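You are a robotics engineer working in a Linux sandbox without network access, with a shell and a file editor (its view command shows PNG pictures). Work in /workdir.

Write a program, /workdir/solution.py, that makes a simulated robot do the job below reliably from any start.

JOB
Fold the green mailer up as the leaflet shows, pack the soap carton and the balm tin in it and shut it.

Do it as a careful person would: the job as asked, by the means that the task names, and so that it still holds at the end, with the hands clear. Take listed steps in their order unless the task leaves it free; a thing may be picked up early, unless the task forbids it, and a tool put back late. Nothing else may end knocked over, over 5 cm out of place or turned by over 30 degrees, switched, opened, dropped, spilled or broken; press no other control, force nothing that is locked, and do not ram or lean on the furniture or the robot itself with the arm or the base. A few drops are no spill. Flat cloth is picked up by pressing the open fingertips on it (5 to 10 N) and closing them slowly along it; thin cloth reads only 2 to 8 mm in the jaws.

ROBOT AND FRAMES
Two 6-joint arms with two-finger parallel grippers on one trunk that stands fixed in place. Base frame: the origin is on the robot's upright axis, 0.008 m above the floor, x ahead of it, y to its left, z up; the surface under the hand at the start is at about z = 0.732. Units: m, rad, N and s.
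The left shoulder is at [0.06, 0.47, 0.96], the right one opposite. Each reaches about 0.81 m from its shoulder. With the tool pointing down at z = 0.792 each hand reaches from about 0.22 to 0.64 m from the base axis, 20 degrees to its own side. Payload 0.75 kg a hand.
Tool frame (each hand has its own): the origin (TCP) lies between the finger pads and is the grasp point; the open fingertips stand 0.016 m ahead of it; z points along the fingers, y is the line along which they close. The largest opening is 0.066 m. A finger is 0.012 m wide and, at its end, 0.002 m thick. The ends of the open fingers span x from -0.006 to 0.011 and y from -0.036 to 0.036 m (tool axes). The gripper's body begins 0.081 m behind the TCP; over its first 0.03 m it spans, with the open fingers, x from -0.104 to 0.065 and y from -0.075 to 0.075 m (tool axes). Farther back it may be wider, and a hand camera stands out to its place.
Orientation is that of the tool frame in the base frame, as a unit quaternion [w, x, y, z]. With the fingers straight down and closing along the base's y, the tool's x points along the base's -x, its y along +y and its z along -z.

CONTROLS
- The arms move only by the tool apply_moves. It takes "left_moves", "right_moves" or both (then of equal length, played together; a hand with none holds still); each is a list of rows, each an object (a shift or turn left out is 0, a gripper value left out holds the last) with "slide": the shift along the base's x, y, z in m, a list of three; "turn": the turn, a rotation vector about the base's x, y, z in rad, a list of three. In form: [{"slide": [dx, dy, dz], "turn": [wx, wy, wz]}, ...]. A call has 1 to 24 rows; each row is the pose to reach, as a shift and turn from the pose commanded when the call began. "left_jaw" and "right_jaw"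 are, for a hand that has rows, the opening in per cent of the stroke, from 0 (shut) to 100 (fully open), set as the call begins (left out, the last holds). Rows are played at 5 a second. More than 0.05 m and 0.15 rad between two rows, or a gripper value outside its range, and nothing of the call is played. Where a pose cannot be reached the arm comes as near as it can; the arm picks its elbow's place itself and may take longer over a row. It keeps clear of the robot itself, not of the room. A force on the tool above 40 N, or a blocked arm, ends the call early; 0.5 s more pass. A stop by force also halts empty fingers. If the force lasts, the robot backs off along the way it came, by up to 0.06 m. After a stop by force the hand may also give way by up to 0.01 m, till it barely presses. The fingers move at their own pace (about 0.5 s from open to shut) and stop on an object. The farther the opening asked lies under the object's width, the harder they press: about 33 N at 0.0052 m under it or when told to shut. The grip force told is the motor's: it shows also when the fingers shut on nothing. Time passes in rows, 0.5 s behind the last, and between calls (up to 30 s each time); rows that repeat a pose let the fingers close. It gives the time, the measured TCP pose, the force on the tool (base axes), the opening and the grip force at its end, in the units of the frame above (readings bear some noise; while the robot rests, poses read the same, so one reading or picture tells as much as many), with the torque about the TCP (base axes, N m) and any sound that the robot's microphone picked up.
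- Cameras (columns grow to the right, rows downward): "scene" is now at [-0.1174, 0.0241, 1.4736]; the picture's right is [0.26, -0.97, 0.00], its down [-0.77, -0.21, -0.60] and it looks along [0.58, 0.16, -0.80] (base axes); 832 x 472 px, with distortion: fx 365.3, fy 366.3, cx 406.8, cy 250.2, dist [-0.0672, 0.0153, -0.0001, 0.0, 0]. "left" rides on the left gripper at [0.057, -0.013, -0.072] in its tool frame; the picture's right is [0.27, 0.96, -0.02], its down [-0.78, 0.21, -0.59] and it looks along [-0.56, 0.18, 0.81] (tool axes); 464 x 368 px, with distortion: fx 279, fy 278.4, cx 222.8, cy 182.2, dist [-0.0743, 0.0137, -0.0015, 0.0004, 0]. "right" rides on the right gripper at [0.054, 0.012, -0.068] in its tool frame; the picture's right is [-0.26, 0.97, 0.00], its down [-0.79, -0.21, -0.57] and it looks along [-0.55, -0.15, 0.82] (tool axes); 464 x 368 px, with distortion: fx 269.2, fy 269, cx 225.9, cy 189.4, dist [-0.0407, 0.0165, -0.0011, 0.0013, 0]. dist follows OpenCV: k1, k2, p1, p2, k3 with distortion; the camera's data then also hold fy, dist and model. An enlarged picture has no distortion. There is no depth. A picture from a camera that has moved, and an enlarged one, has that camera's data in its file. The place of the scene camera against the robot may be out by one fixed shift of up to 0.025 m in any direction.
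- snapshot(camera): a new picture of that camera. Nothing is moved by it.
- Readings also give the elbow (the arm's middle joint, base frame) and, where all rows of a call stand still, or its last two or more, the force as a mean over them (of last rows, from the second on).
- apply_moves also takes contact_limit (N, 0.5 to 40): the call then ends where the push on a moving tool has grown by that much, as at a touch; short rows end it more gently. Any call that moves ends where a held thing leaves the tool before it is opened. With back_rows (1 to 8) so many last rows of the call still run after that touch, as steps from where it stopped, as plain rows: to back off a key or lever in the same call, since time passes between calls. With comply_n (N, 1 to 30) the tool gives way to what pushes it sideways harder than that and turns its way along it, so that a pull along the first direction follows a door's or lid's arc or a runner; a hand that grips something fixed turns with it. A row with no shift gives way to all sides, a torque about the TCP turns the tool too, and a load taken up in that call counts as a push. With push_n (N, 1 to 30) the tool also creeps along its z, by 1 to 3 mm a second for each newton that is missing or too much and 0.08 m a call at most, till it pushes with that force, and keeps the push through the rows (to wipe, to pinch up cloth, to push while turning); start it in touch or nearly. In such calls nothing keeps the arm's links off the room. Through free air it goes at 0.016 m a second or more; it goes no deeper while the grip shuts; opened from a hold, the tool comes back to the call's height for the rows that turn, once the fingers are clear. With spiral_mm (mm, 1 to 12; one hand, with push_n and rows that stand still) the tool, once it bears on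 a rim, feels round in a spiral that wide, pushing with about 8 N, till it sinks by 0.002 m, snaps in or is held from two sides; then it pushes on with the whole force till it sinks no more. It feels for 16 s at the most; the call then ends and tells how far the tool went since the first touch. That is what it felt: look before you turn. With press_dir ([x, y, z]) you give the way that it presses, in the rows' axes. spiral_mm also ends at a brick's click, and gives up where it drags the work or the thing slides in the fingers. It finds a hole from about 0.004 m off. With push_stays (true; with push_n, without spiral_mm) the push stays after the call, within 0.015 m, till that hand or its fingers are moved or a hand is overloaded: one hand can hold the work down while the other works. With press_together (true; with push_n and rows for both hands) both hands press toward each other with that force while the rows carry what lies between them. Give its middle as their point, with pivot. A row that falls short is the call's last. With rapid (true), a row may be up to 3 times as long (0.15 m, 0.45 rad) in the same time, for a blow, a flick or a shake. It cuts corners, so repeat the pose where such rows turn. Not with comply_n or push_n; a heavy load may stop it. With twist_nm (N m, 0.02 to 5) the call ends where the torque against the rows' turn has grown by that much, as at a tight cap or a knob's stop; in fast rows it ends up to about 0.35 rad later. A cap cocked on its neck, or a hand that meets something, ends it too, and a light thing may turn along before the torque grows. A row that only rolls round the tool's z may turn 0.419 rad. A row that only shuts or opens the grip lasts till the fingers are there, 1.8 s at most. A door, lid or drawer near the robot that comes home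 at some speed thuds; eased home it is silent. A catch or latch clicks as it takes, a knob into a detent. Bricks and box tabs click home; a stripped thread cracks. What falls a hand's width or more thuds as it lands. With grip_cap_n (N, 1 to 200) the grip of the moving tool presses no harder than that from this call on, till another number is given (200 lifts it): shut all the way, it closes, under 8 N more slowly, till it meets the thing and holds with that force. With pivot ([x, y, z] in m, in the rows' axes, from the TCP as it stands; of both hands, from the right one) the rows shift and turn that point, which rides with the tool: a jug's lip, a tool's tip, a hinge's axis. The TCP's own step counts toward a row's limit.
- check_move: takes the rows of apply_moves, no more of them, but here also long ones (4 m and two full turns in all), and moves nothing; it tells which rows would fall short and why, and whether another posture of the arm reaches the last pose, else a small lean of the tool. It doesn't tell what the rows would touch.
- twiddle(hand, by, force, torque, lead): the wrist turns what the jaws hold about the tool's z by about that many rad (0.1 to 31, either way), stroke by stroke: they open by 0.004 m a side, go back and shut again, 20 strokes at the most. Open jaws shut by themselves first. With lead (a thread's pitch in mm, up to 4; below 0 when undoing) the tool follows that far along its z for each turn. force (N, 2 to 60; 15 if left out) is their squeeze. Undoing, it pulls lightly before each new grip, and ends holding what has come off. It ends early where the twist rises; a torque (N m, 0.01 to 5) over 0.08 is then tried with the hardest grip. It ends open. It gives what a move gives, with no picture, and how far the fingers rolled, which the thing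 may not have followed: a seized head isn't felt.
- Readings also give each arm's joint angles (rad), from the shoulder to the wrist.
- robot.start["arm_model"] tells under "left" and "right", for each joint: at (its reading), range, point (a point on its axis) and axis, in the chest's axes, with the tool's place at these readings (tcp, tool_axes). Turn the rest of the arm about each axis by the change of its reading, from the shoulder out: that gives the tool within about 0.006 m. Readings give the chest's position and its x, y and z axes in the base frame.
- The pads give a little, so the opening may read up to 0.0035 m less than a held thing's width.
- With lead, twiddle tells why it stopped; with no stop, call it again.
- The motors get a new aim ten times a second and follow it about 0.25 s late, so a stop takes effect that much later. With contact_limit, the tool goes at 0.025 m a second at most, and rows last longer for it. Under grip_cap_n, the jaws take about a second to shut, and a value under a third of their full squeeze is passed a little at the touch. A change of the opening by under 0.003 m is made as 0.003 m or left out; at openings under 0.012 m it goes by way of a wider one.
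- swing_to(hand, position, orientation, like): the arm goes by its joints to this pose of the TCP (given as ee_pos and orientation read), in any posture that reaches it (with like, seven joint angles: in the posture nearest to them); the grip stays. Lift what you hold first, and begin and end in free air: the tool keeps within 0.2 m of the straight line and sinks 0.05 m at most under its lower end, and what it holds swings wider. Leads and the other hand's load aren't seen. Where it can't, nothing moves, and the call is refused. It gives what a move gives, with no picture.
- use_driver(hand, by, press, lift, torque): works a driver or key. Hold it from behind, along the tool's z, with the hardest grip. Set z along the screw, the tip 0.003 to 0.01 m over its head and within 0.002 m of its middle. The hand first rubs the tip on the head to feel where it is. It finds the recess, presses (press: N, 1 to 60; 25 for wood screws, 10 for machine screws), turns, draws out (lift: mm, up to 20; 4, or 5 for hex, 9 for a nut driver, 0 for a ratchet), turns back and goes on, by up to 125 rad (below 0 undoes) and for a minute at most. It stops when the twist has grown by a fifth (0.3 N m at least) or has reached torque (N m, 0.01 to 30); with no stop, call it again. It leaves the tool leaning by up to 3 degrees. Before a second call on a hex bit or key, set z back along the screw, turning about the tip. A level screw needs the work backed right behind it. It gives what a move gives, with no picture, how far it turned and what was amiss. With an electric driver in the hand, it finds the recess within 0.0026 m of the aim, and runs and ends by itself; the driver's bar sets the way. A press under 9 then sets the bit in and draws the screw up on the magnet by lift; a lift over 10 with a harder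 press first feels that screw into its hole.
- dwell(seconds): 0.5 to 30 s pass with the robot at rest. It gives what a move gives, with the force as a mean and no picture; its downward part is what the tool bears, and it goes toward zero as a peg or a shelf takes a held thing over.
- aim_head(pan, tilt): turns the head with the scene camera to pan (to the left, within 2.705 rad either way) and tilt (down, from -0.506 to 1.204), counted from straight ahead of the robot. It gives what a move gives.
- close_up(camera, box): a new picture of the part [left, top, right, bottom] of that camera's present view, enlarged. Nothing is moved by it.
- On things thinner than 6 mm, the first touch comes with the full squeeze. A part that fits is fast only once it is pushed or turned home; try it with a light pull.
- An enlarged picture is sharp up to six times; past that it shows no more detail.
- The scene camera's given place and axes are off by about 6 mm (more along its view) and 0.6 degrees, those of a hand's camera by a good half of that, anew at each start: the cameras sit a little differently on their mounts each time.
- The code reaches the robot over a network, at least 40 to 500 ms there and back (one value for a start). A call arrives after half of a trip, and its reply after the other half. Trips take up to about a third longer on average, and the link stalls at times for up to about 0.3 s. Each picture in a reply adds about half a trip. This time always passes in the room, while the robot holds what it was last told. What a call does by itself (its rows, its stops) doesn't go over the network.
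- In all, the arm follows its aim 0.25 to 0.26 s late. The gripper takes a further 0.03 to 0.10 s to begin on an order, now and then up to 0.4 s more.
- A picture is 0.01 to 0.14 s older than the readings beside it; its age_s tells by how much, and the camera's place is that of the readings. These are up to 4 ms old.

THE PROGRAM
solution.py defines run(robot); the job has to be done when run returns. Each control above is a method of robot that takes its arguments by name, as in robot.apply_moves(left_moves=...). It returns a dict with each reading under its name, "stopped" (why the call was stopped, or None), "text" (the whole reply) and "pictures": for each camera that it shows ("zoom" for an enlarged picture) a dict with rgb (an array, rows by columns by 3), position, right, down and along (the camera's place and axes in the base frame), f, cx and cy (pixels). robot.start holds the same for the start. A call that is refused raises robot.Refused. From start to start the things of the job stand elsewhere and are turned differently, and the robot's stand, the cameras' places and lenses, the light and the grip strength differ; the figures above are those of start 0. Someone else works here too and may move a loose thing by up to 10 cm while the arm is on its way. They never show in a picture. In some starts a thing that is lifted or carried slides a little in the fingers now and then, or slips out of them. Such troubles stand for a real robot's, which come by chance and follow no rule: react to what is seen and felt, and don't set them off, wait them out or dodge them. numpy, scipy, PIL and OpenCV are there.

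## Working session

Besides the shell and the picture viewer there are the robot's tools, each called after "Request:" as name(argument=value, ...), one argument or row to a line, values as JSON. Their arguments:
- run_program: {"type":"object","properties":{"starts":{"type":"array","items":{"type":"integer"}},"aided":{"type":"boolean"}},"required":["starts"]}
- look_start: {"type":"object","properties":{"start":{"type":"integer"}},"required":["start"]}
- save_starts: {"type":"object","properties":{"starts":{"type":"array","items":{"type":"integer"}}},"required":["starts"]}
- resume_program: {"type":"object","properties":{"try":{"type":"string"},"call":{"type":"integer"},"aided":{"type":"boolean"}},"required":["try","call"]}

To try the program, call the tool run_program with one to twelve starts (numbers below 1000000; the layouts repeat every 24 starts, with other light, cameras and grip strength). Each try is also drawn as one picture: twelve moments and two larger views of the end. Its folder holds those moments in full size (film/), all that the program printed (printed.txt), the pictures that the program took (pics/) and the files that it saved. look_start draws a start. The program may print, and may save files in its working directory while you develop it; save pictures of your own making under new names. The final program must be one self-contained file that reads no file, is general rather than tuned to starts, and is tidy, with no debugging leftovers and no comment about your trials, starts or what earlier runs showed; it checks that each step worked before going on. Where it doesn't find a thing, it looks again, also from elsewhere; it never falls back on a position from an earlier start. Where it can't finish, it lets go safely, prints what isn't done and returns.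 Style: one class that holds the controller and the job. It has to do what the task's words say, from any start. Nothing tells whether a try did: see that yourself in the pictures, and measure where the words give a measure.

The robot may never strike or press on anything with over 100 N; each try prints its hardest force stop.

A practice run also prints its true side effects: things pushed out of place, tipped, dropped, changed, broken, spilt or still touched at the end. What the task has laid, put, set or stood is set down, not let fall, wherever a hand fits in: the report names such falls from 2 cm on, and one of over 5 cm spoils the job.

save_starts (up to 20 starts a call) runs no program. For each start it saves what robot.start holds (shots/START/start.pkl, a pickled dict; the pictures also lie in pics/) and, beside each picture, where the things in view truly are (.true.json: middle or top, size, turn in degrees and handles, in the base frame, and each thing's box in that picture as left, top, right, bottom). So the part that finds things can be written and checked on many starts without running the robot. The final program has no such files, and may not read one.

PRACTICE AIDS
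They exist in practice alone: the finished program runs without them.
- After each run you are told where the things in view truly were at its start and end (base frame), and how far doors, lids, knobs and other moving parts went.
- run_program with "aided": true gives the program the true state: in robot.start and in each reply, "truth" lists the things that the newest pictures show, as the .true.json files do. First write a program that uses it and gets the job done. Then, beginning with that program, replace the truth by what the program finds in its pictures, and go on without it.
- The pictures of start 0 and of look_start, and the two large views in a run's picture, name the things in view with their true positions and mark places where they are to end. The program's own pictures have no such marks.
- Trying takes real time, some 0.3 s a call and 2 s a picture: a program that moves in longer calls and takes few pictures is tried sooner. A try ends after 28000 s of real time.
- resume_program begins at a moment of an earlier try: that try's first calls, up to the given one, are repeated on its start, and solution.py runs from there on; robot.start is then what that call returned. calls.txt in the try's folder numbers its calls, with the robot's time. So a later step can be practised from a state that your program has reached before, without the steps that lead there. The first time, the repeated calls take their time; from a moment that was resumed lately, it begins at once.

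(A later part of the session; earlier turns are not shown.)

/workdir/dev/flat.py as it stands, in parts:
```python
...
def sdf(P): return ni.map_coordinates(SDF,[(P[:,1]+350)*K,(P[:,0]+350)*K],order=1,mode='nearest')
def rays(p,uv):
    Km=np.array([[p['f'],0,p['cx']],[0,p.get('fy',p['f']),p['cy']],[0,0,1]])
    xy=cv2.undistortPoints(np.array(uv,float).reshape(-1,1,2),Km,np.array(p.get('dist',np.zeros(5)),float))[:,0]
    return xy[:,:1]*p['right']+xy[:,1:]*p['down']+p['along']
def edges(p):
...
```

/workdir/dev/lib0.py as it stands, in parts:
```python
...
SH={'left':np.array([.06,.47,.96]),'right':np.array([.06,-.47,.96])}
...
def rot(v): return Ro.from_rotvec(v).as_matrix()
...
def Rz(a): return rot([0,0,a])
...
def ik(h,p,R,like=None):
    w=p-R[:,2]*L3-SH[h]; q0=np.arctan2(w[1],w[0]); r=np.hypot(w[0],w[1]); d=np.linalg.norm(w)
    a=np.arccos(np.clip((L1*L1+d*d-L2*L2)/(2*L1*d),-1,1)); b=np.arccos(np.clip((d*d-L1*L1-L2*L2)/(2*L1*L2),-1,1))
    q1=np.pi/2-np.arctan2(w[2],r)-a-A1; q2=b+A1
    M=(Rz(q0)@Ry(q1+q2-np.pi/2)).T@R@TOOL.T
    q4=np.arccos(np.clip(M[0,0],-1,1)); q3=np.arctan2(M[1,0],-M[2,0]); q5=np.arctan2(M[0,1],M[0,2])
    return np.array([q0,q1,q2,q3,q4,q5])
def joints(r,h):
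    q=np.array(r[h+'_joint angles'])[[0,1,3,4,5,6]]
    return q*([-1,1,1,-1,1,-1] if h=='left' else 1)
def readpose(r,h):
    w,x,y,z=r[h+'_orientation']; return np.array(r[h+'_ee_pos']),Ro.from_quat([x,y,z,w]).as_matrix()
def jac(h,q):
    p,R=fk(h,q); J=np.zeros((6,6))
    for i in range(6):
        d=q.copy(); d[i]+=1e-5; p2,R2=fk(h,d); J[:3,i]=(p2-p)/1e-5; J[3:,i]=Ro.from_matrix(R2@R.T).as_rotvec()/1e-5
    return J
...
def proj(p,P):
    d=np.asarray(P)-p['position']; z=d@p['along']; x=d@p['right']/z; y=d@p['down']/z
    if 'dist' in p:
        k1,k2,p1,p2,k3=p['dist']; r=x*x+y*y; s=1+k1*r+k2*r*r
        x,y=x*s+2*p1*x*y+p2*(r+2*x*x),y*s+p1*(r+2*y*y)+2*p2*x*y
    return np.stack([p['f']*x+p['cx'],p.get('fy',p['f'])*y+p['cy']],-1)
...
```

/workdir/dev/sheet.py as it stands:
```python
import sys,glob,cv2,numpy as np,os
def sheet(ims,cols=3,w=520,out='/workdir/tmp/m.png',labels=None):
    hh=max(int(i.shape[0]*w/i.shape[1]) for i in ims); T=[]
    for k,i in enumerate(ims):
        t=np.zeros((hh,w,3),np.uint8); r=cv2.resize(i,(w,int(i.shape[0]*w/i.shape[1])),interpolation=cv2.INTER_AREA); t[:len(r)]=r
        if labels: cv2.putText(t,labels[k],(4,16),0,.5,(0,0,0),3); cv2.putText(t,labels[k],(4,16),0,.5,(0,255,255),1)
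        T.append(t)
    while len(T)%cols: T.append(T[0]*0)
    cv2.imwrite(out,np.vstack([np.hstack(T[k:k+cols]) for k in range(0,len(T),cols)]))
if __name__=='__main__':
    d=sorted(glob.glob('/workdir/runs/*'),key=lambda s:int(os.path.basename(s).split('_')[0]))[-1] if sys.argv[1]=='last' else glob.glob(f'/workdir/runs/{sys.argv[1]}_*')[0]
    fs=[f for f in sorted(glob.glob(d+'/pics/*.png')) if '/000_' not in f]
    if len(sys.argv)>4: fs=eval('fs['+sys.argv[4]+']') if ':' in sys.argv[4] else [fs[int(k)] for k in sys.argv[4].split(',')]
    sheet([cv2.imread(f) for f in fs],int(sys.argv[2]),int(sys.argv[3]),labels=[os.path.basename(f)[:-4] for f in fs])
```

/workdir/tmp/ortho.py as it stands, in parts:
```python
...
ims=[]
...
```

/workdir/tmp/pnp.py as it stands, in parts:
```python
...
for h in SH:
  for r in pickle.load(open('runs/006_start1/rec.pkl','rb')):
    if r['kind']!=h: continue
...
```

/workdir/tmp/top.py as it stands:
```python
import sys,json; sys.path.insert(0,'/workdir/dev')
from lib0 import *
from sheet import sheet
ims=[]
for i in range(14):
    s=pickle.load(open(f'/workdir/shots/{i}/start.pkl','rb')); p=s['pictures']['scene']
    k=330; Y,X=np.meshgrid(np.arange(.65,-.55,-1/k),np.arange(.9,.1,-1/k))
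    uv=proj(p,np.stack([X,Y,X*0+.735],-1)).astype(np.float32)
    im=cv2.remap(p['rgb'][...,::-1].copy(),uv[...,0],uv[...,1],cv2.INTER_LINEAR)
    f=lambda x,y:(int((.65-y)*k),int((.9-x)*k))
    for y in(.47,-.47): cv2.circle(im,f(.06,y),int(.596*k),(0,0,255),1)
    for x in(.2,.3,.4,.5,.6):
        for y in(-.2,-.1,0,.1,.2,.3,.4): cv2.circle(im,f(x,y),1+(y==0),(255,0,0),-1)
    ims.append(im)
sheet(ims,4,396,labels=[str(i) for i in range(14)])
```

```bash
cd /workdir; cat > tmp/fitm.py <<'E'
import sys; sys.path.insert(0,'dev')
from flat import *; from sheet import sheet
np.set_printoptions(precision=2,suppress=True,linewidth=160)
rec=pickle.load(open('runs/006_start1/rec.pkl','rb'))
D={h:[] for h in SH}
for r in rec:
    h=r['kind']
    if h not in SH: continue
    p=r['pic'];uv=edges(p)[::4]
    if len(uv)<40: continue
    t,R=readpose(r['r'],h); q=joints(r['r'],h); q=ik(h,t,R)
    D[h].append(dict(d=rays(p,uv)@R,c=(p['position']-t)@R,t=t,R=R,q=q,J=jac(h,q),uv=uv,p=p,n=r['n']))
pickle.dump(D,open('tmp/D.pkl','wb'))
def pose(m,x,o):
    J=o['J']
    if m=='M1': return x[:3]/1000,x[3:6]/100
    if m=='M2': e=J@x[:6]/100; return e[:3],e[3:]
    if m=='M3': e=J@(x[:6]/100+x[6:10]@np.eye(6)[1:5]*J[2]/20); return e[:3],e[3:]
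    if m=='M4': e=J@x[:6]/100; return e[:3]+x[6:9]/1000,e[3:]+x[9:12]/100
N={'M1':6,'M2':6,'M3':10,'M4':12}
def res(m,x,h,o,b):
    B=Rz(rad(-134+b[3]));O=np.array([.377,.041,.7395])+b[:3]/1000
    dp,w=pose(m,x[6:],o); R=rot(w)@o['R']; c=o['t']+dp+R@(o['c']+x[:3]/1000); Dd=o['d']@(R@rot(x[3:6]/100)).T
    k=((O[2]-c[2])/np.minimum(Dd[:,2],-.05)); P=(c+Dd*k[:,None]-O)@B*1000
    return sdf(P)/k*.27*np.minimum(1,-Dd[:,2]/np.linalg.norm(Dd,axis=1)+.3)
for m in N:
    n=6+N[m]
    def f(X):
        out=[X[-4:]/.4*2]
        for i,h in enumerate(SH):
            x=X[i*n:i*n+n]; out+=[res(m,x,h,o,X[-4:]) for o in D[h]]+[x[:3]/3,x[3:6]/.6,x[6:]/10]
        return np.concatenate(out)
    X=np.zeros(2*n+4)
    for s in(10,3,1): R=least_squares(f,X,loss='cauchy',f_scale=s,max_nfev=40); X=R.x
    r=f(X); print(m,'cost %.0f med %.2f'%(R.cost,np.median(abs(r))),X[-4:])
    for i,h in enumerate(SH):
        x=X[i*n:i*n+n]; print(' ',h,'mount',x[:6],'par',x[6:]); print('   ',np.array([np.median(abs(res(m,x,h,o,X[-4:]))) for o in D[h]]))
E
time python3 tmp/fitm.py
```

```text
M1 cost 2737 med 1.45 [ 0.    0.   -0.   -0.94]
  left mount [-2.96  1.    3.46 -0.59  0.3   5.47] par [ 1.22  5.23  3.99 -5.    2.24  6.78]
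    [1.43 2.84 0.76 2.06 4.13 2.19 1.14 1.84 1.19 4.02 2.03 3.29 2.63 1.78 1.47]
  right mount [ 0.48 -1.27  4.36 -0.3   0.2  -3.01] par [-3.58 -5.51  7.33  3.51  3.61 -8.87]
    [0.76 1.33 0.86 0.84 1.51 0.59 1.61 0.78 1.09 1.59 1.28 1.8  1.68 2.51 1.44]
M2 cost 2038 med 0.98 [ 5.01 -1.54  6.44 -0.59]
  left mount [ -43.01  -37.56    0.97   -1.09   -0.53 -123.44] par [  1.86  -2.23   0.5   -3.06  -1.17 124.72]
    [0.94 1.47 1.27 2.05 1.31 1.76 1.14 1.35 1.39 2.73 2.19 2.64 1.74 1.5  1.66]
  right mount [-11.72  26.34  -2.12   0.19  -0.2   48.56] par [ -2.15  -1.84   0.65   3.7    0.59 -46.84]
    [0.78 0.83 0.58 0.8  0.75 0.79 0.55 0.88 0.68 0.67 0.72 0.63 0.7  0.72 0.52]
M3 cost 2011 med 0.94 [ 1.73  0.56  7.34 -0.33]
  left mount [-2.48  0.22  0.75 -0.22 -0.22 -0.09] par [ 2.24 -4.48  1.5  -4.64 -1.    2.44 -0.46 -0.92  0.77  3.22]
    [0.99 1.51 1.4  1.69 2.7  1.69 1.07 1.17 2.26 3.4  1.66 2.94 1.74 1.87 1.37]
  right mount [ 1.27  1.52 -4.54  0.09 -0.16  0.35] par [-1.51 -1.93  1.88  3.78  1.23  1.36 -0.29  1.2   0.83  0.19]
    [0.73 0.61 0.69 0.75 0.68 0.76 0.63 0.73 0.6  0.68 0.63 0.69 0.67 0.72 0.49]
M4 cost 1742 med 0.86 [0.   0.   0.   7.03]
  left mount [-0.74 -1.64 -1.95 -0.73 -0.42  0.07] par [ 13.88  -1.7   -1.61  -3.62   0.72   0.35 -59.19 -33.4  -12.61  -0.82   1.9   -0.58]
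    [1.23 1.17 0.75 1.38 1.34 1.09 1.17 0.96 1.5  2.18 1.58 1.65 1.13 0.9  1.08]
  right mount [ 2.71 -3.35 -0.1   0.17 -0.19 -8.56] par [ 11.26  -0.92   0.52   3.63   0.69  10.64  64.39 -40.01  -0.26   0.1    0.22   0.63]
    [0.94 0.56 0.68 0.71 0.86 0.63 0.75 0.71 0.65 0.74 0.68 0.54 0.7  0.67 0.48]
real	0m17.255s
user	0m33.081s
sys	0m0.144s
```

```bash
cd /workdir; cat > tmp/v.py <<'E'
import sys; sys.path.insert(0,'dev')
from flat import *; from sheet import sheet
D=pickle.load(open('tmp/D.pkl','rb')); ims=[]
for h,ks in(('left',(1,4,9)),('right',(0,3,7))):
    for k in ks:
        o=D[h][k]; im=o['p']['rgb'][...,::-1].copy(); im[o['uv'][:,1],o['uv'][:,0]]=(0,0,255); ims.append(im)
sheet(ims,3,464)
E
python3 tmp/v.py
```

```text
(no output)
```

View /workdir/tmp/m.png

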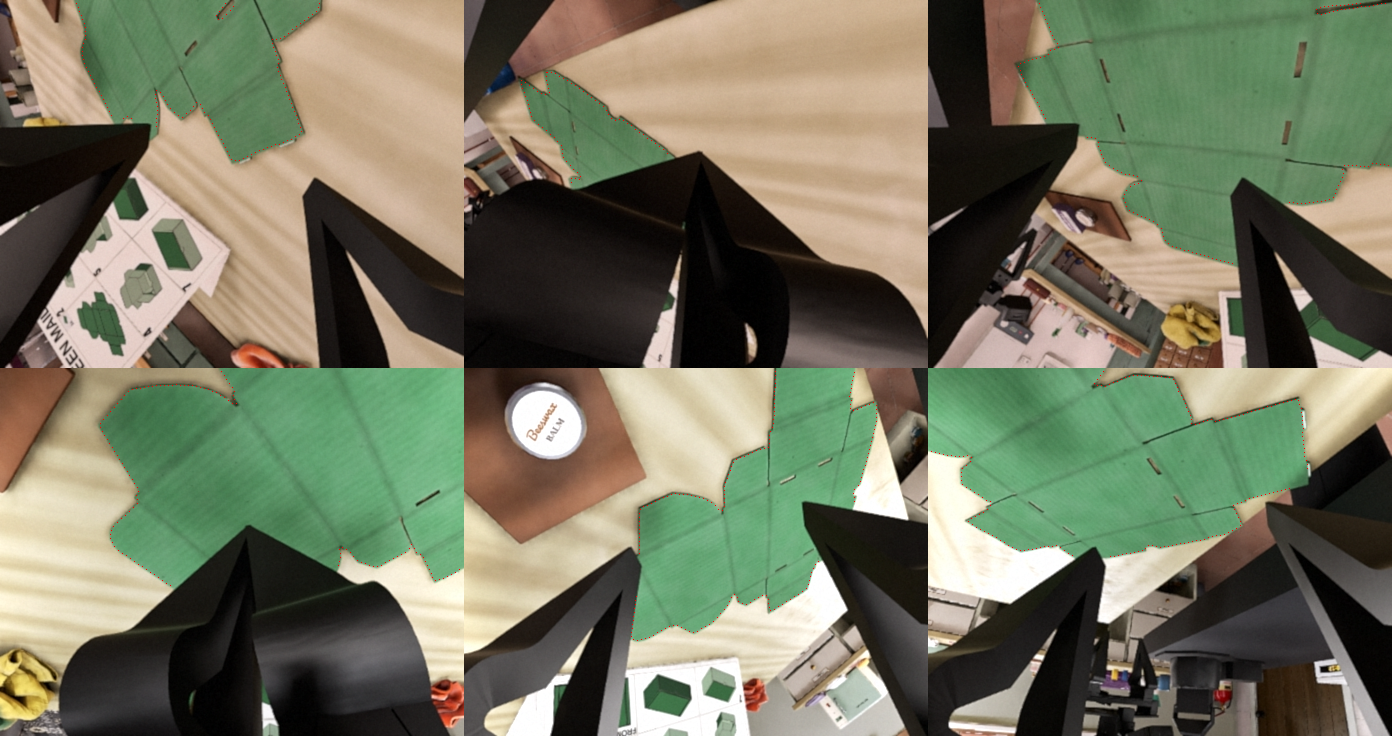

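```bash
cd /workdir; cat > dev/geo.py <<'E'
import numpy as np, cv2
from scipy import ndimage
from scipy.spatial.transform import Rotation

rad = np.radians
SIDE = {'left': -1, 'right': 1}


def rot(vector):
    return cv2.Rodrigues(np.array(vector, float))[0]


def unit(v):
    return v / np.linalg.norm(v, axis=-1, keepdims=True)


def die_cut():
    """Panels of the flat blank in mm: parent, a point on the crease, its axis, outline."""
    def whole(half):
        return half + [(-x, y) for x, y in half[::-1] if x]
    panels = {
        'base': (None, (0, 0), (1, 0), whole([(93.2, -58), (93.2, 58)])),
        'front': ('base', (0, -56.5), (-1, 0), whole(
            [(0, -109), (5.5, -110.5), (9.5, -114.5), (11, -120), (91.5, -120), (91.5, -56.5)])),
        'back': ('base', (0, 56.5), (1, 0), whole([(91.5, 56.5), (91.5, 119.8)])),
        'lid': ('back', (0, 119.6), (1, 0), whole([(83.3, 119.6), (83.3, 229.5)])),
        'tuck': ('lid', (0, 229.5), (1, 0), whole(
            [(78, 229.5), (78, 262), (76, 271), (71, 279), (63, 284), (54, 286)]))}
    ear = [(90, 59), (139, 59), (143.8, 63.5), (143.8, 101.5), (119, 115.5), (90, 117.3)]
    for side, s in SIDE.items():
        for name, parent, crease, outline in (
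                ('front ear', 'front', 90, [(x, -y) for x, y in ear[::-1]]),
                ('back ear', 'back', 90, ear),
                ('wing', 'lid', 81.8, [(81.8, 122), (91, 124), (104, 130), (116, 140), (127, 153.5),
                                       (137, 168), (137, 203.5), (81.8, 222.5)]),
                ('outer', 'base', 93.2, [(93.2, -58.2), (157.7, -58.2), (157.7, 58.2), (93.2, 58.2)]),
                ('top', side + ' outer', 156.2, [(156.2, -54), (163.1, -54), (163.1, 54), (156.2, 54)]),
                ('inner', side + ' top', 163.1, [(163.1, -54), (225.7, -51), (225.7, 51), (163.1, 54)])):
            panels[f'{side} {name}'] = (parent, (s * crease, 0), (0, -s), [(s * x, y) for x, y in outline[::s]])
    return {name: (parent, np.array([*point, 0.]), np.array([*axis, 0.]), np.array(outline, float))
            for name, (parent, point, axis, outline) in panels.items()}


PANELS = die_cut()
NAMES = list(PANELS)


def rim(step=6):
    out = []
    for k, (_, _, _, outline) in enumerate(PANELS.values()):
        for a, b in zip(outline, np.roll(outline, -1, 0)):
            n = int(np.linalg.norm(b - a) / step + .3)
            t = unit(b - a)
            out += [(k, *(a + (b - a) * (i + .5) / n), 0, *t, 0) for i in range(n)]
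    out = np.array(out)
    return out[:, 0].astype(int), out[:, 1:4], out[:, 4:]


RIM_PANEL, RIM, RIM_ALONG = rim()
STENCIL = np.array([cv2.fillPoly(np.zeros((700, 700), np.uint8), [np.int32((p[3] + 350) * 16)], 1, shift=4)
                    for p in PANELS.values()], bool)


def panel_frames(pose, folds):
    frames = {'base': (rot([0, 0, rad(pose[3])]), np.array(pose[:3]) + [0, 0, 1.5])}
    for name, angle in zip(NAMES[1:], folds):
        parent, point, axis, _ = PANELS[name]
        R, t = frames[parent]
        turned = R @ rot(axis * rad(angle))
        frames[name] = turned, t + (R - turned) @ point
    return np.array([f[0] for f in frames.values()]), np.array([f[1] for f in frames.values()])


def cast(frames, eye, rays):
    R, t = frames
    start = np.einsum('kj,kji->ki', eye - t, R)[:, None]
    way = rays @ R
    depth = -start[..., 2] / (way[..., 2] + 1e-12)
    spot = np.clip(start + depth[..., None] * way + 350.5, 0, 699).astype(int)
    hit = STENCIL[np.arange(len(R))[:, None], spot[..., 1], spot[..., 0]] & (depth > 0)
    return np.where(hit.any(0), np.where(hit, depth, np.inf).argmin(0), -1)


def project(pic, P):
    z = np.maximum(P[..., 2], 1)
    x, y = P[..., 0] / z, P[..., 1] / z
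    k1, k2, p1, p2, _ = pic.get('dist', [0] * 5)
    r = x * x + y * y
    s = 1 + k1 * r + k2 * r * r
    x, y = x * s + 2 * p1 * x * y + p2 * (r + 2 * x * x), y * s + p1 * (r + 2 * y * y) + 2 * p2 * x * y
    return np.stack([pic['f'] * x + pic['cx'], pic.get('fy', pic['f']) * y + pic['cy']], -1)


def unproject(pic, uv):
    K = np.array([[pic['f'], 0, pic['cx']], [0, pic.get('fy', pic['f']), pic['cy']], [0, 0, 1]])
    xy = cv2.undistortPoints(np.array(uv, float).reshape(-1, 1, 2), K, np.array(pic.get('dist', [0] * 5), float))[:, 0]
    return np.c_[xy, np.ones(len(xy))]


def sample(image, uv):
    uv = uv.astype(np.float32)
    return cv2.remap(image, uv[..., 0], uv[..., 1], cv2.INTER_LINEAR, borderMode=cv2.BORDER_REPLICATE)


def rim_points(frames, eye, which=slice(None)):
    R, t = frames[0][RIM_PANEL[which]], frames[1][RIM_PANEL[which]]
    P = np.einsum('nij,nj->ni', R, RIM[which]) + t
    return P + 1.5 * R[:, :, 2] * np.sign(((eye - P) * R[:, :, 2]).sum(1))[:, None]


def find_edges(pic, frames, eye, C, reach):
    P = rim_points(frames, eye)
    R = frames[0][RIM_PANEL]
    uv = project(pic, (P - eye) @ C)
    along = project(pic, (P + np.einsum('nij,nj->ni', R, RIM_ALONG) - eye) @ C) - uv
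    normal = unit(along[:, ::-1] * [-1, 1] + 1e-9) * np.sign(((eye - P) * R[:, :, 2]).sum(1))[:, None]
    H, W = pic['rgb'].shape[:2]
    k = np.flatnonzero((uv > 4).all(1) & (uv < [W - 5, H - 5]).all(1) & ((P - eye) @ C[:, 2] > 30))
    if not len(k):
        return k, uv[k], normal[k]
    gap = np.maximum(3, 3 * pic['f'] / ((P[k] - eye) @ C[:, 2]))[:, None]
    k = k[(cast(frames, eye, unproject(pic, uv[k] - gap * normal[k]) @ C.T) == RIM_PANEL[k])
          & (cast(frames, eye, unproject(pic, uv[k] + 1.5 * gap * normal[k]) @ C.T) < 0)]
    if not len(k):
        return k, uv[k], normal[k]
    steps = np.arange(-reach - 5, reach + 5.1, .5)
    rgb = sample(cv2.GaussianBlur(pic['rgb'].astype(np.float32), (0, 0), .8), uv[k, None] + steps[:, None] * normal[k, None])
    green = rgb[..., 1] - rgb[..., 0]
    drop = (green[:, 8:-12] - green[:, 12:-8])
    inside, outside = rgb[:, 4:-16], rgb[:, 18:-2]
    ok = (inside[..., 1] > 1.1 * inside[..., 0] + 3) & (outside.max(2) > 90) & (outside[..., 1] < 1.08 * outside[..., 0])
    score = np.where(ok, drop, 0) * (1 - .3 * np.abs(steps[10:-10]) / reach)
    best = np.clip(score.argmax(1), 1, score.shape[1] - 2)
    a, b, c = (drop[np.arange(len(k)), best + i] for i in (-1, 0, 1))
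    shift = steps[10:-10][best] + .5 * np.clip((a - c) / (2 * np.minimum(a - 2 * b + c, -1e-6)), -1, 1)
    good = score.max(1) > 10
    return k[good], (uv[k] + shift[:, None] * normal[k])[good], normal[k][good]
E
cat > tmp/fit2.py <<'E'
import sys; sys.path.insert(0,'dev')
from lib0 import SH,ik,jac,readpose,pickle,Ro
from geo import *; from sheet import sheet
from scipy.optimize import least_squares
np.set_printoptions(precision=2,suppress=True,linewidth=170)
rec=pickle.load(open('runs/006_start1/rec.pkl','rb'))
F=panel_frames([377,41,736.5,-134],np.zeros(16)); out=[];ims=[]; RES={}
for r in rec:
    h=r['kind']
    if h=='move': continue
    p=r['pic']; e0=p['position']*1000; C0=np.c_[p['right'],p['down'],p['along']]
    t=readpose(r['r'],h)[0]*1000 if h in SH else np.array([377,41,736.])
    x=np.array({'left':[2,4,3,-2.7,1,1.6],'right':[0,-3,4,1.8,1.3,-2.6]}.get(h,[0]*6),float)
    if h not in SH and 'xs' in dir(): x=xs.copy()
    x0=x.copy()
    cam=lambda x:(t+x[:3]+rot(rad(x[3:]))@(e0-t),rot(rad(x[3:]))@C0)
    for reach,s in((20,5),(12,3),(6,1),(3,.5),(3,.5)):
        k,uv,n=find_edges(p,F,*cam(x),reach)
        if len(k)<20: break
        def f(x):
            e,C=cam(x); d=((project(p,(rim_points(F,e,k)-e)@C)-uv)*n).sum(1)/s
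            return np.r_[np.sign(d)*np.sqrt(np.log1p(d*d)),(x-x0)/[30,30,30,4,4,4]]
        S=least_squares(f,x); x=S.x
    if len(k)<20: continue
    if h not in SH: xs=x
    e,C=cam(x); P=rim_points(F,e,k); d=((project(p,(P-e)@C)-uv)*n).sum(1); sd=np.sqrt(np.diag(np.linalg.inv(S.jac.T@S.jac)))
    if h=='zoom':
        for a,b in zip(k,-d*((P-e)@C[:,2])/p['f']): RES.setdefault(a,[]).append(b)
    if h in SH or len(out)<12: print(h,r['n'],len(k),'%.2f'%np.median(abs(d)),x,sd)
    out.append(dict(h=h,k=k,uv=uv,n=n,p=p,r=r['r'],x=x,no=r['n']))
pickle.dump(out,open('tmp/E.pkl','wb'))
for j,nm in enumerate(NAMES): print(nm,' '.join('%.1f'%np.median(RES[a]) for a in sorted(RES) if RIM_PANEL[a]==j))
E
time python3 tmp/fit2.py
```

```text
scene 2 234 0.15 [-12.04 -14.17 -11.75  -0.04   0.02  -0.29] [0.53 0.2  0.84 0.11 0.13 0.08]
left 7 112 0.24 [ 0.02  0.64  0.29 -2.09  1.39  1.61] [0.19 0.17 0.21 0.07 0.08 0.04]
right 8 90 0.19 [-1.31 -1.3   2.55  1.45  2.   -2.5 ] [0.5  0.39 0.59 0.09 0.23 0.06]
zoom 9 59 0.21 [ -5.81 -11.35 -18.48  -0.44  -0.32  -0.7 ] [0.78 0.38 1.13 0.15 0.15 0.11]
zoom 10 58 0.21 [ -8.92 -14.16 -15.43   0.26  -0.19   0.09] [0.4  0.36 0.86 0.12 0.14 0.11]
left 15 123 0.14 [ 5.57  2.78  2.21 -2.08  0.15  1.82] [0.46 0.21 0.56 0.06 0.15 0.06]
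right 16 21 0.10 [ 1.28 -7.15  0.67  4.64  2.41 -2.04] [2.74 4.7  3.87 2.15 1.55 0.42]
zoom 17 38 0.11 [ -9.45 -13.38 -13.9   -0.14   0.04  -0.3 ] [3.36 3.11 2.11 1.62 0.54 0.65]
zoom 18 56 0.31 [-12.94 -12.45  -7.83   0.76   0.01  -0.03] [1.8  0.5  3.07 0.26 0.16 0.07]
left 23 39 0.16 [ 0.88 -0.14  1.15 -1.54  1.35  1.68] [0.88 2.65 3.75 0.8  0.62 0.19]
right 24 139 0.21 [ 1.88 -2.5   2.87  1.67  1.66 -2.7 ] [0.17 0.12 0.19 0.03 0.05 0.04]
zoom 25 35 0.20 [ -6.6  -12.31 -16.69  -0.05   0.39  -0.26] [3.6  1.55 5.57 0.63 0.48 0.12]
left 31 172 0.20 [-0.51  0.49  2.99 -2.02  1.34  1.51] [0.4  0.28 0.63 0.07 0.08 0.06]
right 32 198 0.20 [-0.55 -0.89  4.57  1.67  1.19 -2.47] [0.27 0.19 0.33 0.05 0.04 0.04]
left 39 119 0.12 [ 5.26 -1.82 -0.97 -1.98 -0.14  1.94] [0.81 0.88 1.05 0.09 0.12 0.09]
right 40 49 0.17 [ 1.82 -0.78  4.56  1.62  0.85 -2.85] [0.81 1.15 1.18 0.37 0.39 0.13]
left 47 160 0.21 [ 6.9   1.22  3.88 -1.75  0.42  2.13] [0.21 0.17 0.35 0.06 0.05 0.05]
right 48 170 0.17 [ 0.48 -3.29  3.6   1.51  1.33 -2.74] [0.24 0.21 0.29 0.05 0.05 0.04]
left 55 92 0.23 [ 1.81  2.    0.34 -2.36  1.08  1.31] [1.01 0.45 0.6  0.18 0.42 0.06]
right 56 110 0.18 [ 1.24 -1.17  4.31  1.54  0.75 -2.98] [0.54 0.85 0.81 0.08 0.11 0.07]
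left 63 128 0.17 [-2.69 -1.19  1.46 -2.07  1.26  1.64] [0.46 0.19 0.43 0.08 0.11 0.07]
right 64 173 0.21 [-0.75 -3.7   4.07  1.53  1.54 -2.51] [0.3  0.15 0.33 0.06 0.05 0.05]
left 71 61 0.20 [ 3.83  2.47 -0.54 -2.56  1.23  1.45] [0.33 0.29 0.42 0.1  0.14 0.06]
right 72 204 0.18 [ 2.79 -3.07  3.    1.91  0.6  -2.8 ] [0.45 0.28 0.28 0.04 0.05 0.08]
left 79 130 0.18 [ 1.68 -1.96  4.82 -2.23  1.11  1.46] [0.63 0.36 0.33 0.09 0.09 0.08]
right 80 25 0.10 [-2.22 -2.85 -4.18  3.17 -0.5  -2.9 ] [3.29 2.21 3.78 0.76 0.97 0.65]
left 87 30 0.08 [ 0.09 -2.23 -3.03 -2.07  0.47  2.25] [2.06 5.65 7.32 0.74 0.6  0.52]
right 88 71 0.20 [-3.34 -2.21  0.08  1.88  0.52 -2.97] [0.46 0.21 0.36 0.06 0.16 0.09]
left 95 131 0.21 [ 1.68  1.61  1.23 -2.18  1.54  1.2 ] [0.23 0.31 0.29 0.08 0.07 0.05]
right 96 126 0.22 [-0.45 -0.77  4.55  1.86  1.43 -2.15] [0.36 0.29 0.57 0.1  0.11 0.05]
left 103 64 0.20 [-0.06 -1.63 -1.34 -2.23  0.92  1.68] [0.57 0.61 1.   0.1  0.13 0.13]
right 104 60 0.21 [-1.07 -2.08  0.13  1.67  1.34 -2.55] [0.43 0.74 3.18 0.31 0.67 0.22]
left 111 209 0.19 [ 0.09  0.71  0.57 -2.09  1.18  1.53] [0.49 0.26 0.36 0.05 0.06 0.07]
right 112 172 0.22 [-1.83 -3.11  2.92  1.56  0.78 -2.77] [0.38 0.52 0.61 0.06 0.05 0.06]
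left 119 115 0.19 [ 5.07  1.87  0.56 -2.07  0.28  1.88] [0.33 0.29 0.74 0.07 0.11 0.05]
right 120 139 0.20 [ 0.32 -4.1   1.29  1.35  1.86 -2.67] [0.2  0.17 0.18 0.04 0.05 0.04]
left 127 74 0.24 [ 1.14  0.92 -0.16 -1.72  0.06  1.79] [0.7  0.8  0.87 0.17 0.27 0.11]
right 128 186 0.18 [ 3.34 -1.89  3.83  1.96  0.9  -2.75] [0.36 0.28 0.41 0.04 0.06 0.06]
base 
front -0.1 -0.1 -0.1 -0.1 -0.1 -0.0 0.1 -0.0 -0.0 0.1 0.0 0.0 -0.0 -0.1 -0.1 0.0 -0.1 -0.1 -0.2 -0.0 -0.0 -0.1 -0.1 -0.1 0.0 0.0 -0.0 -0.0 -0.0 0.0 -0.0 -0.1
back 
lid 0.5 -0.3 -0.2 -0.0 2.7
tuck -0.1 -0.1 -0.1 -0.1 -0.2 0.2 0.2 0.3 0.0 -0.2 -0.2 -0.1 -0.1 -0.1 -0.1 -0.1 -0.0 -0.0 0.0 -0.0 -0.0 0.0 0.0 -0.0 -0.1 0.0 -0.0 0.4 0.6 0.5 0.2 -0.1 -0.1 -0.1 0.0 -0.1
left front ear -0.0 -0.0 -0.0 -0.0 -0.0 -0.0 0.1 0.0 0.1 0.0 0.0 0.4 0.5 0.6 0.7 0.7
left back ear 0.1 0.1 0.2 0.1 0.2 -0.1 -0.1 -0.1 0.1 0.2 -0.3 -0.2 -0.2 -0.2 -0.1 -0.2 -0.4
left wing 0.3 0.2 0.2 0.3 0.2 0.2 0.2 0.0 0.0 -0.0 -0.1 -0.1 -0.0 -0.1 -0.0 -0.1 -0.3 -0.1 0.1 0.1 0.1 0.1 0.2 0.3 0.7 0.6
left outer -0.1 -0.1 -0.1 0.3 0.0 -0.1
left top -0.2 0.2
left inner -0.2 -0.1 -0.0 -0.0 -0.0 0.0 0.0 -0.0 -0.1 -0.1 -0.1 -0.0 0.7 0.8 0.8 0.1 -0.0 -0.0 -0.0 -0.0 -0.0 0.1 0.8 0.8 0.8 0.0 0.0 -0.0 -0.0 -0.1 -0.1 0.0 0.0 0.0 -0.1 -0.1 -0.1
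right front ear 0.2 -0.1 -0.0
right back ear -0.0 -0.0 -0.1 -0.1 -0.1 -0.1 0.0 0.0 -0.1 -0.1 -0.1 0.2 0.2 0.2 0.1 0.4
right wing 0.5 0.5 0.2 0.1 0.1 0.2 0.2 0.2 0.0 -0.1 -0.0 -0.0 -0.0 0.0 -0.0 -0.1 -0.1 -0.0 0.0 0.1 0.1 0.1 0.1 0.2 0.2 0.6
right outer 0.0 -0.0 1.1 1.2 -0.1 -0.2
right top 0.4 -0.1
right inner 0.0 -0.0 0.1 0.5 0.3 0.5 -0.1 0.0 0.0 -0.0 -0.1 -0.1 -0.0 0.0 0.0 -0.0 -0.1 -0.2
real	0m4.564s
user	0m3.953s
sys	0m0.583s
```

```bash
cd /workdir; cat > tmp/fit3.py <<'E'
import sys; sys.path.insert(0,'dev')
from lib0 import SH,ik,jac,readpose,pickle,Ro,fk
from geo import *
from scipy.optimize import least_squares
np.set_printoptions(precision=2,suppress=True,linewidth=170)
E=[o for o in pickle.load(open('tmp/E.pkl','rb')) if o['h'] in SH]
for o in E:
    t,R=readpose(o['r'],o['h']); p=o['p']; o['q']=ik(o['h'],t,R); o['J']=jac(o['h'],o['q']); o['t']=t*1000; o['R']=R; o['c']=(p['position']-t)@R*1000; o['C']=R.T@np.c_[p['right'],p['down'],p['along']]
def basis(m,o):
    J=o['J']*np.array([1000,1000,1000,1,1,1])[:,None]; B=[]
    if 'c' in m: B.append(np.diag([10,10,10,.05,.05,.05]))
    if 'j' in m: B.append(J*.04)
    if 's' in m: B.append((J*o['J'][2])[:,1:5]*.06)
    if 'b' in m: r=o['t']-SH[o['h']]*1000; B.append(np.block([[np.eye(3)*3,np.cross(np.eye(3),r).T*.01],[np.zeros((3,3)),np.eye(3)*.01]]))
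    return np.hstack(B)
for m in('c','j','js','jb','jc','jsb'):
    for o in E: o['B']=basis(m,o)
    n=6+o['B'].shape[1]
    def res(o,X,F):
        x=X[n*(o['h']=='right'):][:n]; d=o['B']@x[6:]; R=rot(d[3:])@o['R']; e=o['t']+d[:3]+R@(o['c']+x[:3]*3); C=R@rot(x[3:6]*.006)@o['C']
        return ((project(o['p'],(rim_points(F,e,o['k'])-e)@C)-o['uv'])*o['n']).sum(1)
    fr=lambda X:panel_frames(np.array([377,41,736.5,-134])+X[-4:]*[20,20,20,2],np.zeros(16))
    def f(X):
        F=fr(X); d=np.concatenate([res(o,X,F) for o in E])/s; return np.r_[np.sign(d)*np.sqrt(np.log1p(d*d)),X]
    X=np.zeros(2*n+4)
    for s in(30,3,.5): R=least_squares(f,X,max_nfev=30); X=R.x
    sd=np.sqrt(np.diag(np.linalg.inv(R.jac.T@R.jac)))
    print(m,'cost %.0f'%R.cost,X[-4:]*[20,20,20,2],sd[-4:]*[20,20,20,2])
    for i,h in enumerate(SH):
        x=X[i*n:i*n+n]; print(' ',h,'mount',x[:6],'par',x[6:]); print('   ',np.array([np.median(abs(res(o,X,fr(X)))) for o in E if o['h']==h]))
E
time OMP_NUM_THREADS=1 python3 tmp/fit3.py
```

```text
c cost 2791 [ 0.38  0.79 -4.63 -0.77] [6.67 6.67 6.67 0.03]
  left mount [-0.57  0.14  0.62 -0.38  0.27  5.9 ] par [ 0.24  0.3  -0.23 -0.82  0.5   1.02]
    [0.34 2.32 0.24 0.3  1.76 1.68 0.32 0.46 0.46 1.12 0.74 1.04 0.96 0.32 1.44 1.91]
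  right mount [ 0.28 -0.25  1.97 -0.3   0.13 -4.47] par [-0.25 -0.32  0.35  0.61  0.7  -1.71]
    [0.52 1.29 0.64 0.39 1.4  0.27 1.08 0.46 1.29 0.41 0.94 0.88 1.56 1.06 1.93 1.53]
j cost 1452 [ 2.28 -0.19  1.72 -0.26] [0.15 0.13 0.22 0.02]
  left mount [-0.18  0.15  0.28 -0.09 -0.78 -0.98] par [ 0.37 -0.14  0.04 -1.   -0.11  0.42]
    [0.46 0.34 0.39 0.48 0.46 0.55 0.25 0.72 0.71 0.83 0.28 0.38 0.36 0.7  0.48 0.7 ]
  right mount [ 0.35  0.4  -0.24 -0.18 -0.19  1.11] par [-0.38 -0.2   0.05  0.89  0.19  0.3 ]
    [0.4  0.3  0.26 0.29 0.26 0.56 0.34 0.5  0.31 0.56 0.27 0.39 0.51 0.31 0.26 0.24]
js cost 1296 [ 0.82  0.43  4.46 -0.2 ] [0.2  0.17 0.28 0.02]
  left mount [-0.33  0.21 -0.17 -0.34 -0.39 -0.22] par [ 0.42 -0.45  0.31 -1.16 -0.05  0.41 -0.21  0.31 -0.73  0.76]
    [0.38 0.36 0.33 0.35 0.3  0.58 0.31 0.63 0.69 0.98 0.26 0.29 0.32 0.42 0.48 0.84]
  right mount [ 0.27  0.49 -0.99  0.15  0.02  0.29] par [-0.33 -0.31  0.26  0.92  0.24  0.42 -0.14  0.54  0.49  0.16]
    [0.39 0.38 0.2  0.23 0.21 0.36 0.33 0.28 0.21 0.43 0.28 0.29 0.4  0.29 0.32 0.25]
jb cost 924 [-0.29 -0.22 -0.12  0.03] [2.12 2.5  2.12 0.24]
  left mount [-0.47  0.19  1.09 -0.2   0.06 -0.03] par [ 0.33 -0.29  0.05 -1.01 -0.19  0.27 -0.31  1.22  0.82 -0.37  1.46  0.08]
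    [0.29 0.16 0.28 0.27 0.27 0.26 0.27 0.22 0.39 0.31 0.42 0.26 0.3  0.22 0.29 0.34]
  right mount [ 0.11  0.58 -0.24  0.24  0.24  0.24] par [-0.2  -0.1   0.03  0.89  0.18  0.45  0.31 -1.22 -0.82  0.53 -0.04 -0.05]
    [0.34 0.44 0.28 0.24 0.2  0.3  0.26 0.29 0.19 0.25 0.27 0.4  0.27 0.31 0.19 0.21]
jc cost 975 [0.38 6.16 0.87 1.41] [6.68 7.1  6.67 0.49]
  left mount [-0.45 -0.04  0.92 -0.54  0.03  0.23] par [-1.36  0.24  0.04 -0.2   0.38  0.23  0.94 -0.09 -0.15 -0.84 -0.16  0.41]
    [0.32 0.18 0.26 0.29 0.19 0.32 0.23 0.24 0.7  0.57 0.46 0.31 0.37 0.22 0.28 0.34]
  right mount [ 0.17  0.54 -0.11  0.24  0.19  0.03] par [ 1.35 -0.4  -0.06  0.06  0.02  0.07  0.35 -0.19  0.05  0.9   0.18  0.52]
    [0.31 0.44 0.23 0.25 0.4  0.29 0.31 0.32 0.23 0.3  0.31 0.4  0.27 0.33 0.2  0.21]
jsb cost 891 [-0.47 -1.35  1.09 -0.11] [2.13 2.51 2.14 0.25]
  left mount [-0.42  0.18  0.79 -0.26 -0.    0.07] par [ 0.26 -0.26  0.07 -1.   -0.14  0.23  0.    0.23  0.13 -0.21 -0.09  1.11  0.92 -0.33  1.5   0.07]
    [0.26 0.18 0.29 0.28 0.23 0.25 0.27 0.23 0.32 0.28 0.23 0.26 0.26 0.25 0.31 0.35]
  right mount [ 0.19  0.57 -0.75  0.29  0.16 -0.04] par [-0.25 -0.3   0.19  0.9   0.21  0.49 -0.12  0.3   0.42  0.19  0.09 -1.1  -0.93  0.22  0.17 -0.06]
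    [0.37 0.4  0.23 0.22 0.22 0.27 0.27 0.24 0.19 0.31 0.26 0.36 0.29 0.25 0.22 0.2 ]
real	0m18.284s
user	0m18.159s
sys	0m0.116s
```

```bash
cd /workdir; cat > tmp/v.py <<'E'
import sys; sys.path.insert(0,'dev')
from lib0 import SH,readpose,pickle
from geo import *; from sheet import sheet
ims=[]
for i in (0,1,2):
  s=pickle.load(open(f'shots/{i}/start.pkl','rb'))
  for h in SH:
    p=s['pictures'][h]; t,R=readpose(s,h); c=(p['position']-t)@R*1000; C=R.T@np.c_[p['right'],p['down'],p['along']]
    print(i,h,c.round(1),s[h+'_gripper_width'])
    im=(255*(p['rgb'][...,::-1]/255.)**.5).astype(np.uint8); im=cv2.resize(im,None,fx=2,fy=2,interpolation=cv2.INTER_CUBIC)
    for y in(-33,33):
        for x in(-6,6): cv2.circle(im,tuple(np.int32(project(p,(np.array([x,y,16])-c)@C)*2+.5)),3,(0,0,255) if x<0 else (255,0,0),-1)
    ims.append(im[150:600,120:800])
sheet(ims,2,680)
E
python3 tmp/v.py
```

```text
0 left [ 58.4 -13.7 -72.3] 0.0661
0 right [ 54.1  13.2 -68.5] 0.0661
1 left [ 47.2 -10.4 -69.4] 0.066
1 right [ 55.5  12.7 -74.3] 0.066
2 left [ 58.9 -11.5 -72.5] 0.066
2 right [ 54.9  15.5 -70.9] 0.066
```

View /workdir/tmp/m.png

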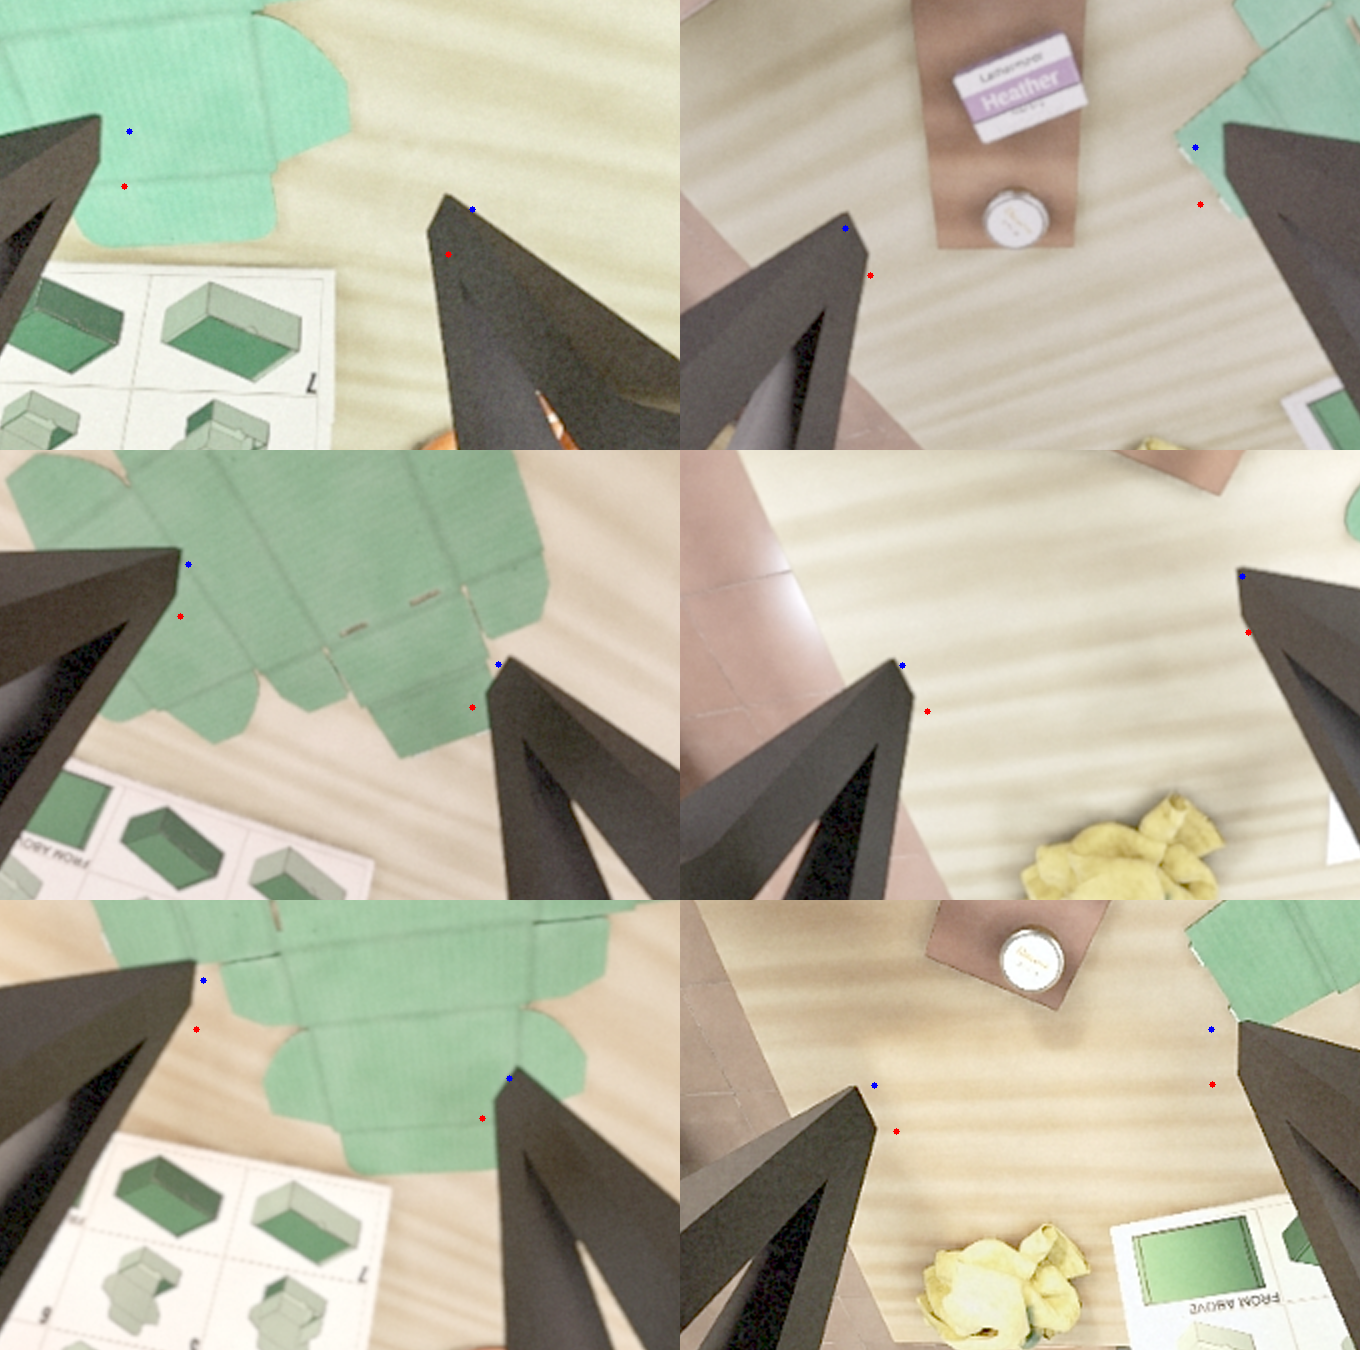

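```bash
cd /workdir; cat > tmp/fing.py <<'E'
import sys; sys.path.insert(0,'dev')
from lib0 import SH,readpose,pickle
from geo import *; from sheet import sheet
from scipy.optimize import least_squares
np.set_printoptions(precision=2,suppress=True,linewidth=170)
O=[]
for i in range(14):
  s=pickle.load(open(f'shots/{i}/start.pkl','rb'))
  for h in SH:
    p=s['pictures'][h]; t,R=readpose(s,h); c=(p['position']-t)@R*1000; C=R.T@np.c_[p['right'],p['down'],p['along']]
    O.append(dict(i=i,h=h,p=p,c=c,C=C,g=cv2.GaussianBlur(p['rgb'].astype(np.float32).max(2),(0,0),.8),x=np.zeros(6)))
def lines(m):
    L=np.array([[[m[0],m[1],16],[m[0]+m[2],m[1]+m[3],-9]],[[m[0]-1,m[4],16],[m[5]+1,m[4],16]],[[m[5],m[4],16],[m[5]+m[6],m[4]+m[7],-9]]])
    a=np.linspace(.15,.9,8)[:,None]; P=np.vstack([l[0]*(1-a)+l[1]*a for l in L]); T=np.repeat((L[:,1]-L[:,0])*[[-1],[1],[1]],8,0)+0
    P=P+[0,0,m[8]]
    return np.vstack([P,P*[1,-1,1]]),unit(np.vstack([T,-T*[1,-1,1]]))
pr=lambda o,x,P:project(o['p'],(P-o['c']-x[:3]*3)@rot(x[3:]*.006)@o['C'])
def meas(o,m,reach):
    P,T=lines(m); uv=pr(o,o['x'],P); n=unit((pr(o,o['x'],P+T)-uv)[:,::-1]*[-1,1]); st=np.arange(-reach,reach+.1,.25)
    g=sample(o['g'],uv[:,None]+st[:,None]*n[:,None]); d=(g[:,8:]-g[:,:-8]); o['uv']=uv+st[4:-4][d.argmax(1)][:,None]*n; o['n']=n
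rob=lambda d:np.sign(d)*np.sqrt(np.log1p(d*d))
res=lambda o,x,m:((pr(o,x,lines(m)[0])-o['uv'])*o['n']).sum(1)
m=np.array([5.5,36,8,11,35,-5.5,-8,1.7,0]); m0=m.copy()
for reach,s in((25,8),(20,4),(10,2),(5,.5),(4,.5)):
    for o in O: meas(o,m,reach)
    f=lambda X:np.concatenate([rob(res(o,X[9+6*k:15+6*k],X[:9])/s) for k,o in enumerate(O)]+[X[9:],(X[:9]-m0)/3])
    X=least_squares(f,np.concatenate([m]+[o['x'] for o in O]),max_nfev=12).x; m=X[:9]
    for k,o in enumerate(O): o['x']=X[9+6*k:15+6*k]
    print(m,np.array([np.median(abs(res(o,o['x'],m))) for o in O]).max())
A=np.array([o['x'] for o in O])*[3,3,3,.34,.34,.34]; print(A.mean(0),A.std(0)); print(A[2:4]); print(A[::2].mean(0),A[1::2].mean(0))
E
time OMP_NUM_THREADS=1 python3 tmp/fing.py
```

```text
[ 8.98 37.3   5.15 10.68 33.98 -1.83 -8.43  2.31  0.81] 1.6228583162052654
[ 9.11 36.29  5.24 10.25 33.36 -0.57 -8.73  2.41  1.25] 0.5411727762388807
[ 9.24 36.16  5.22 10.26 33.24 -0.32 -9.01  2.49  1.02] 0.2560199960379562
[ 9.36 36.03  5.24 10.23 33.13 -0.14 -9.15  2.55  0.75] 0.20595687941768456
[ 9.25 36.09  5.25 10.21 33.23 -0.27 -9.03  2.48  1.02] 0.21981440407917102
[-0.32 -0.4  -0.04  0.03 -0.01 -0.09] [2.14 2.22 3.58 0.16 0.1  0.18]
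[[-0.02  0.47  3.31 -0.18 -0.04  0.08]
 [ 2.02  1.07 -0.37  0.14  0.21 -0.29]]
[ 0.16  0.16 -1.23  0.01 -0.02 -0.09] [-0.8  -0.96  1.16  0.05 -0.   -0.08]
real	0m16.450s
user	0m15.958s
sys	0m0.116s
```

```bash
cd /workdir; python3 tmp/top.py
```

```text
(no output)
```

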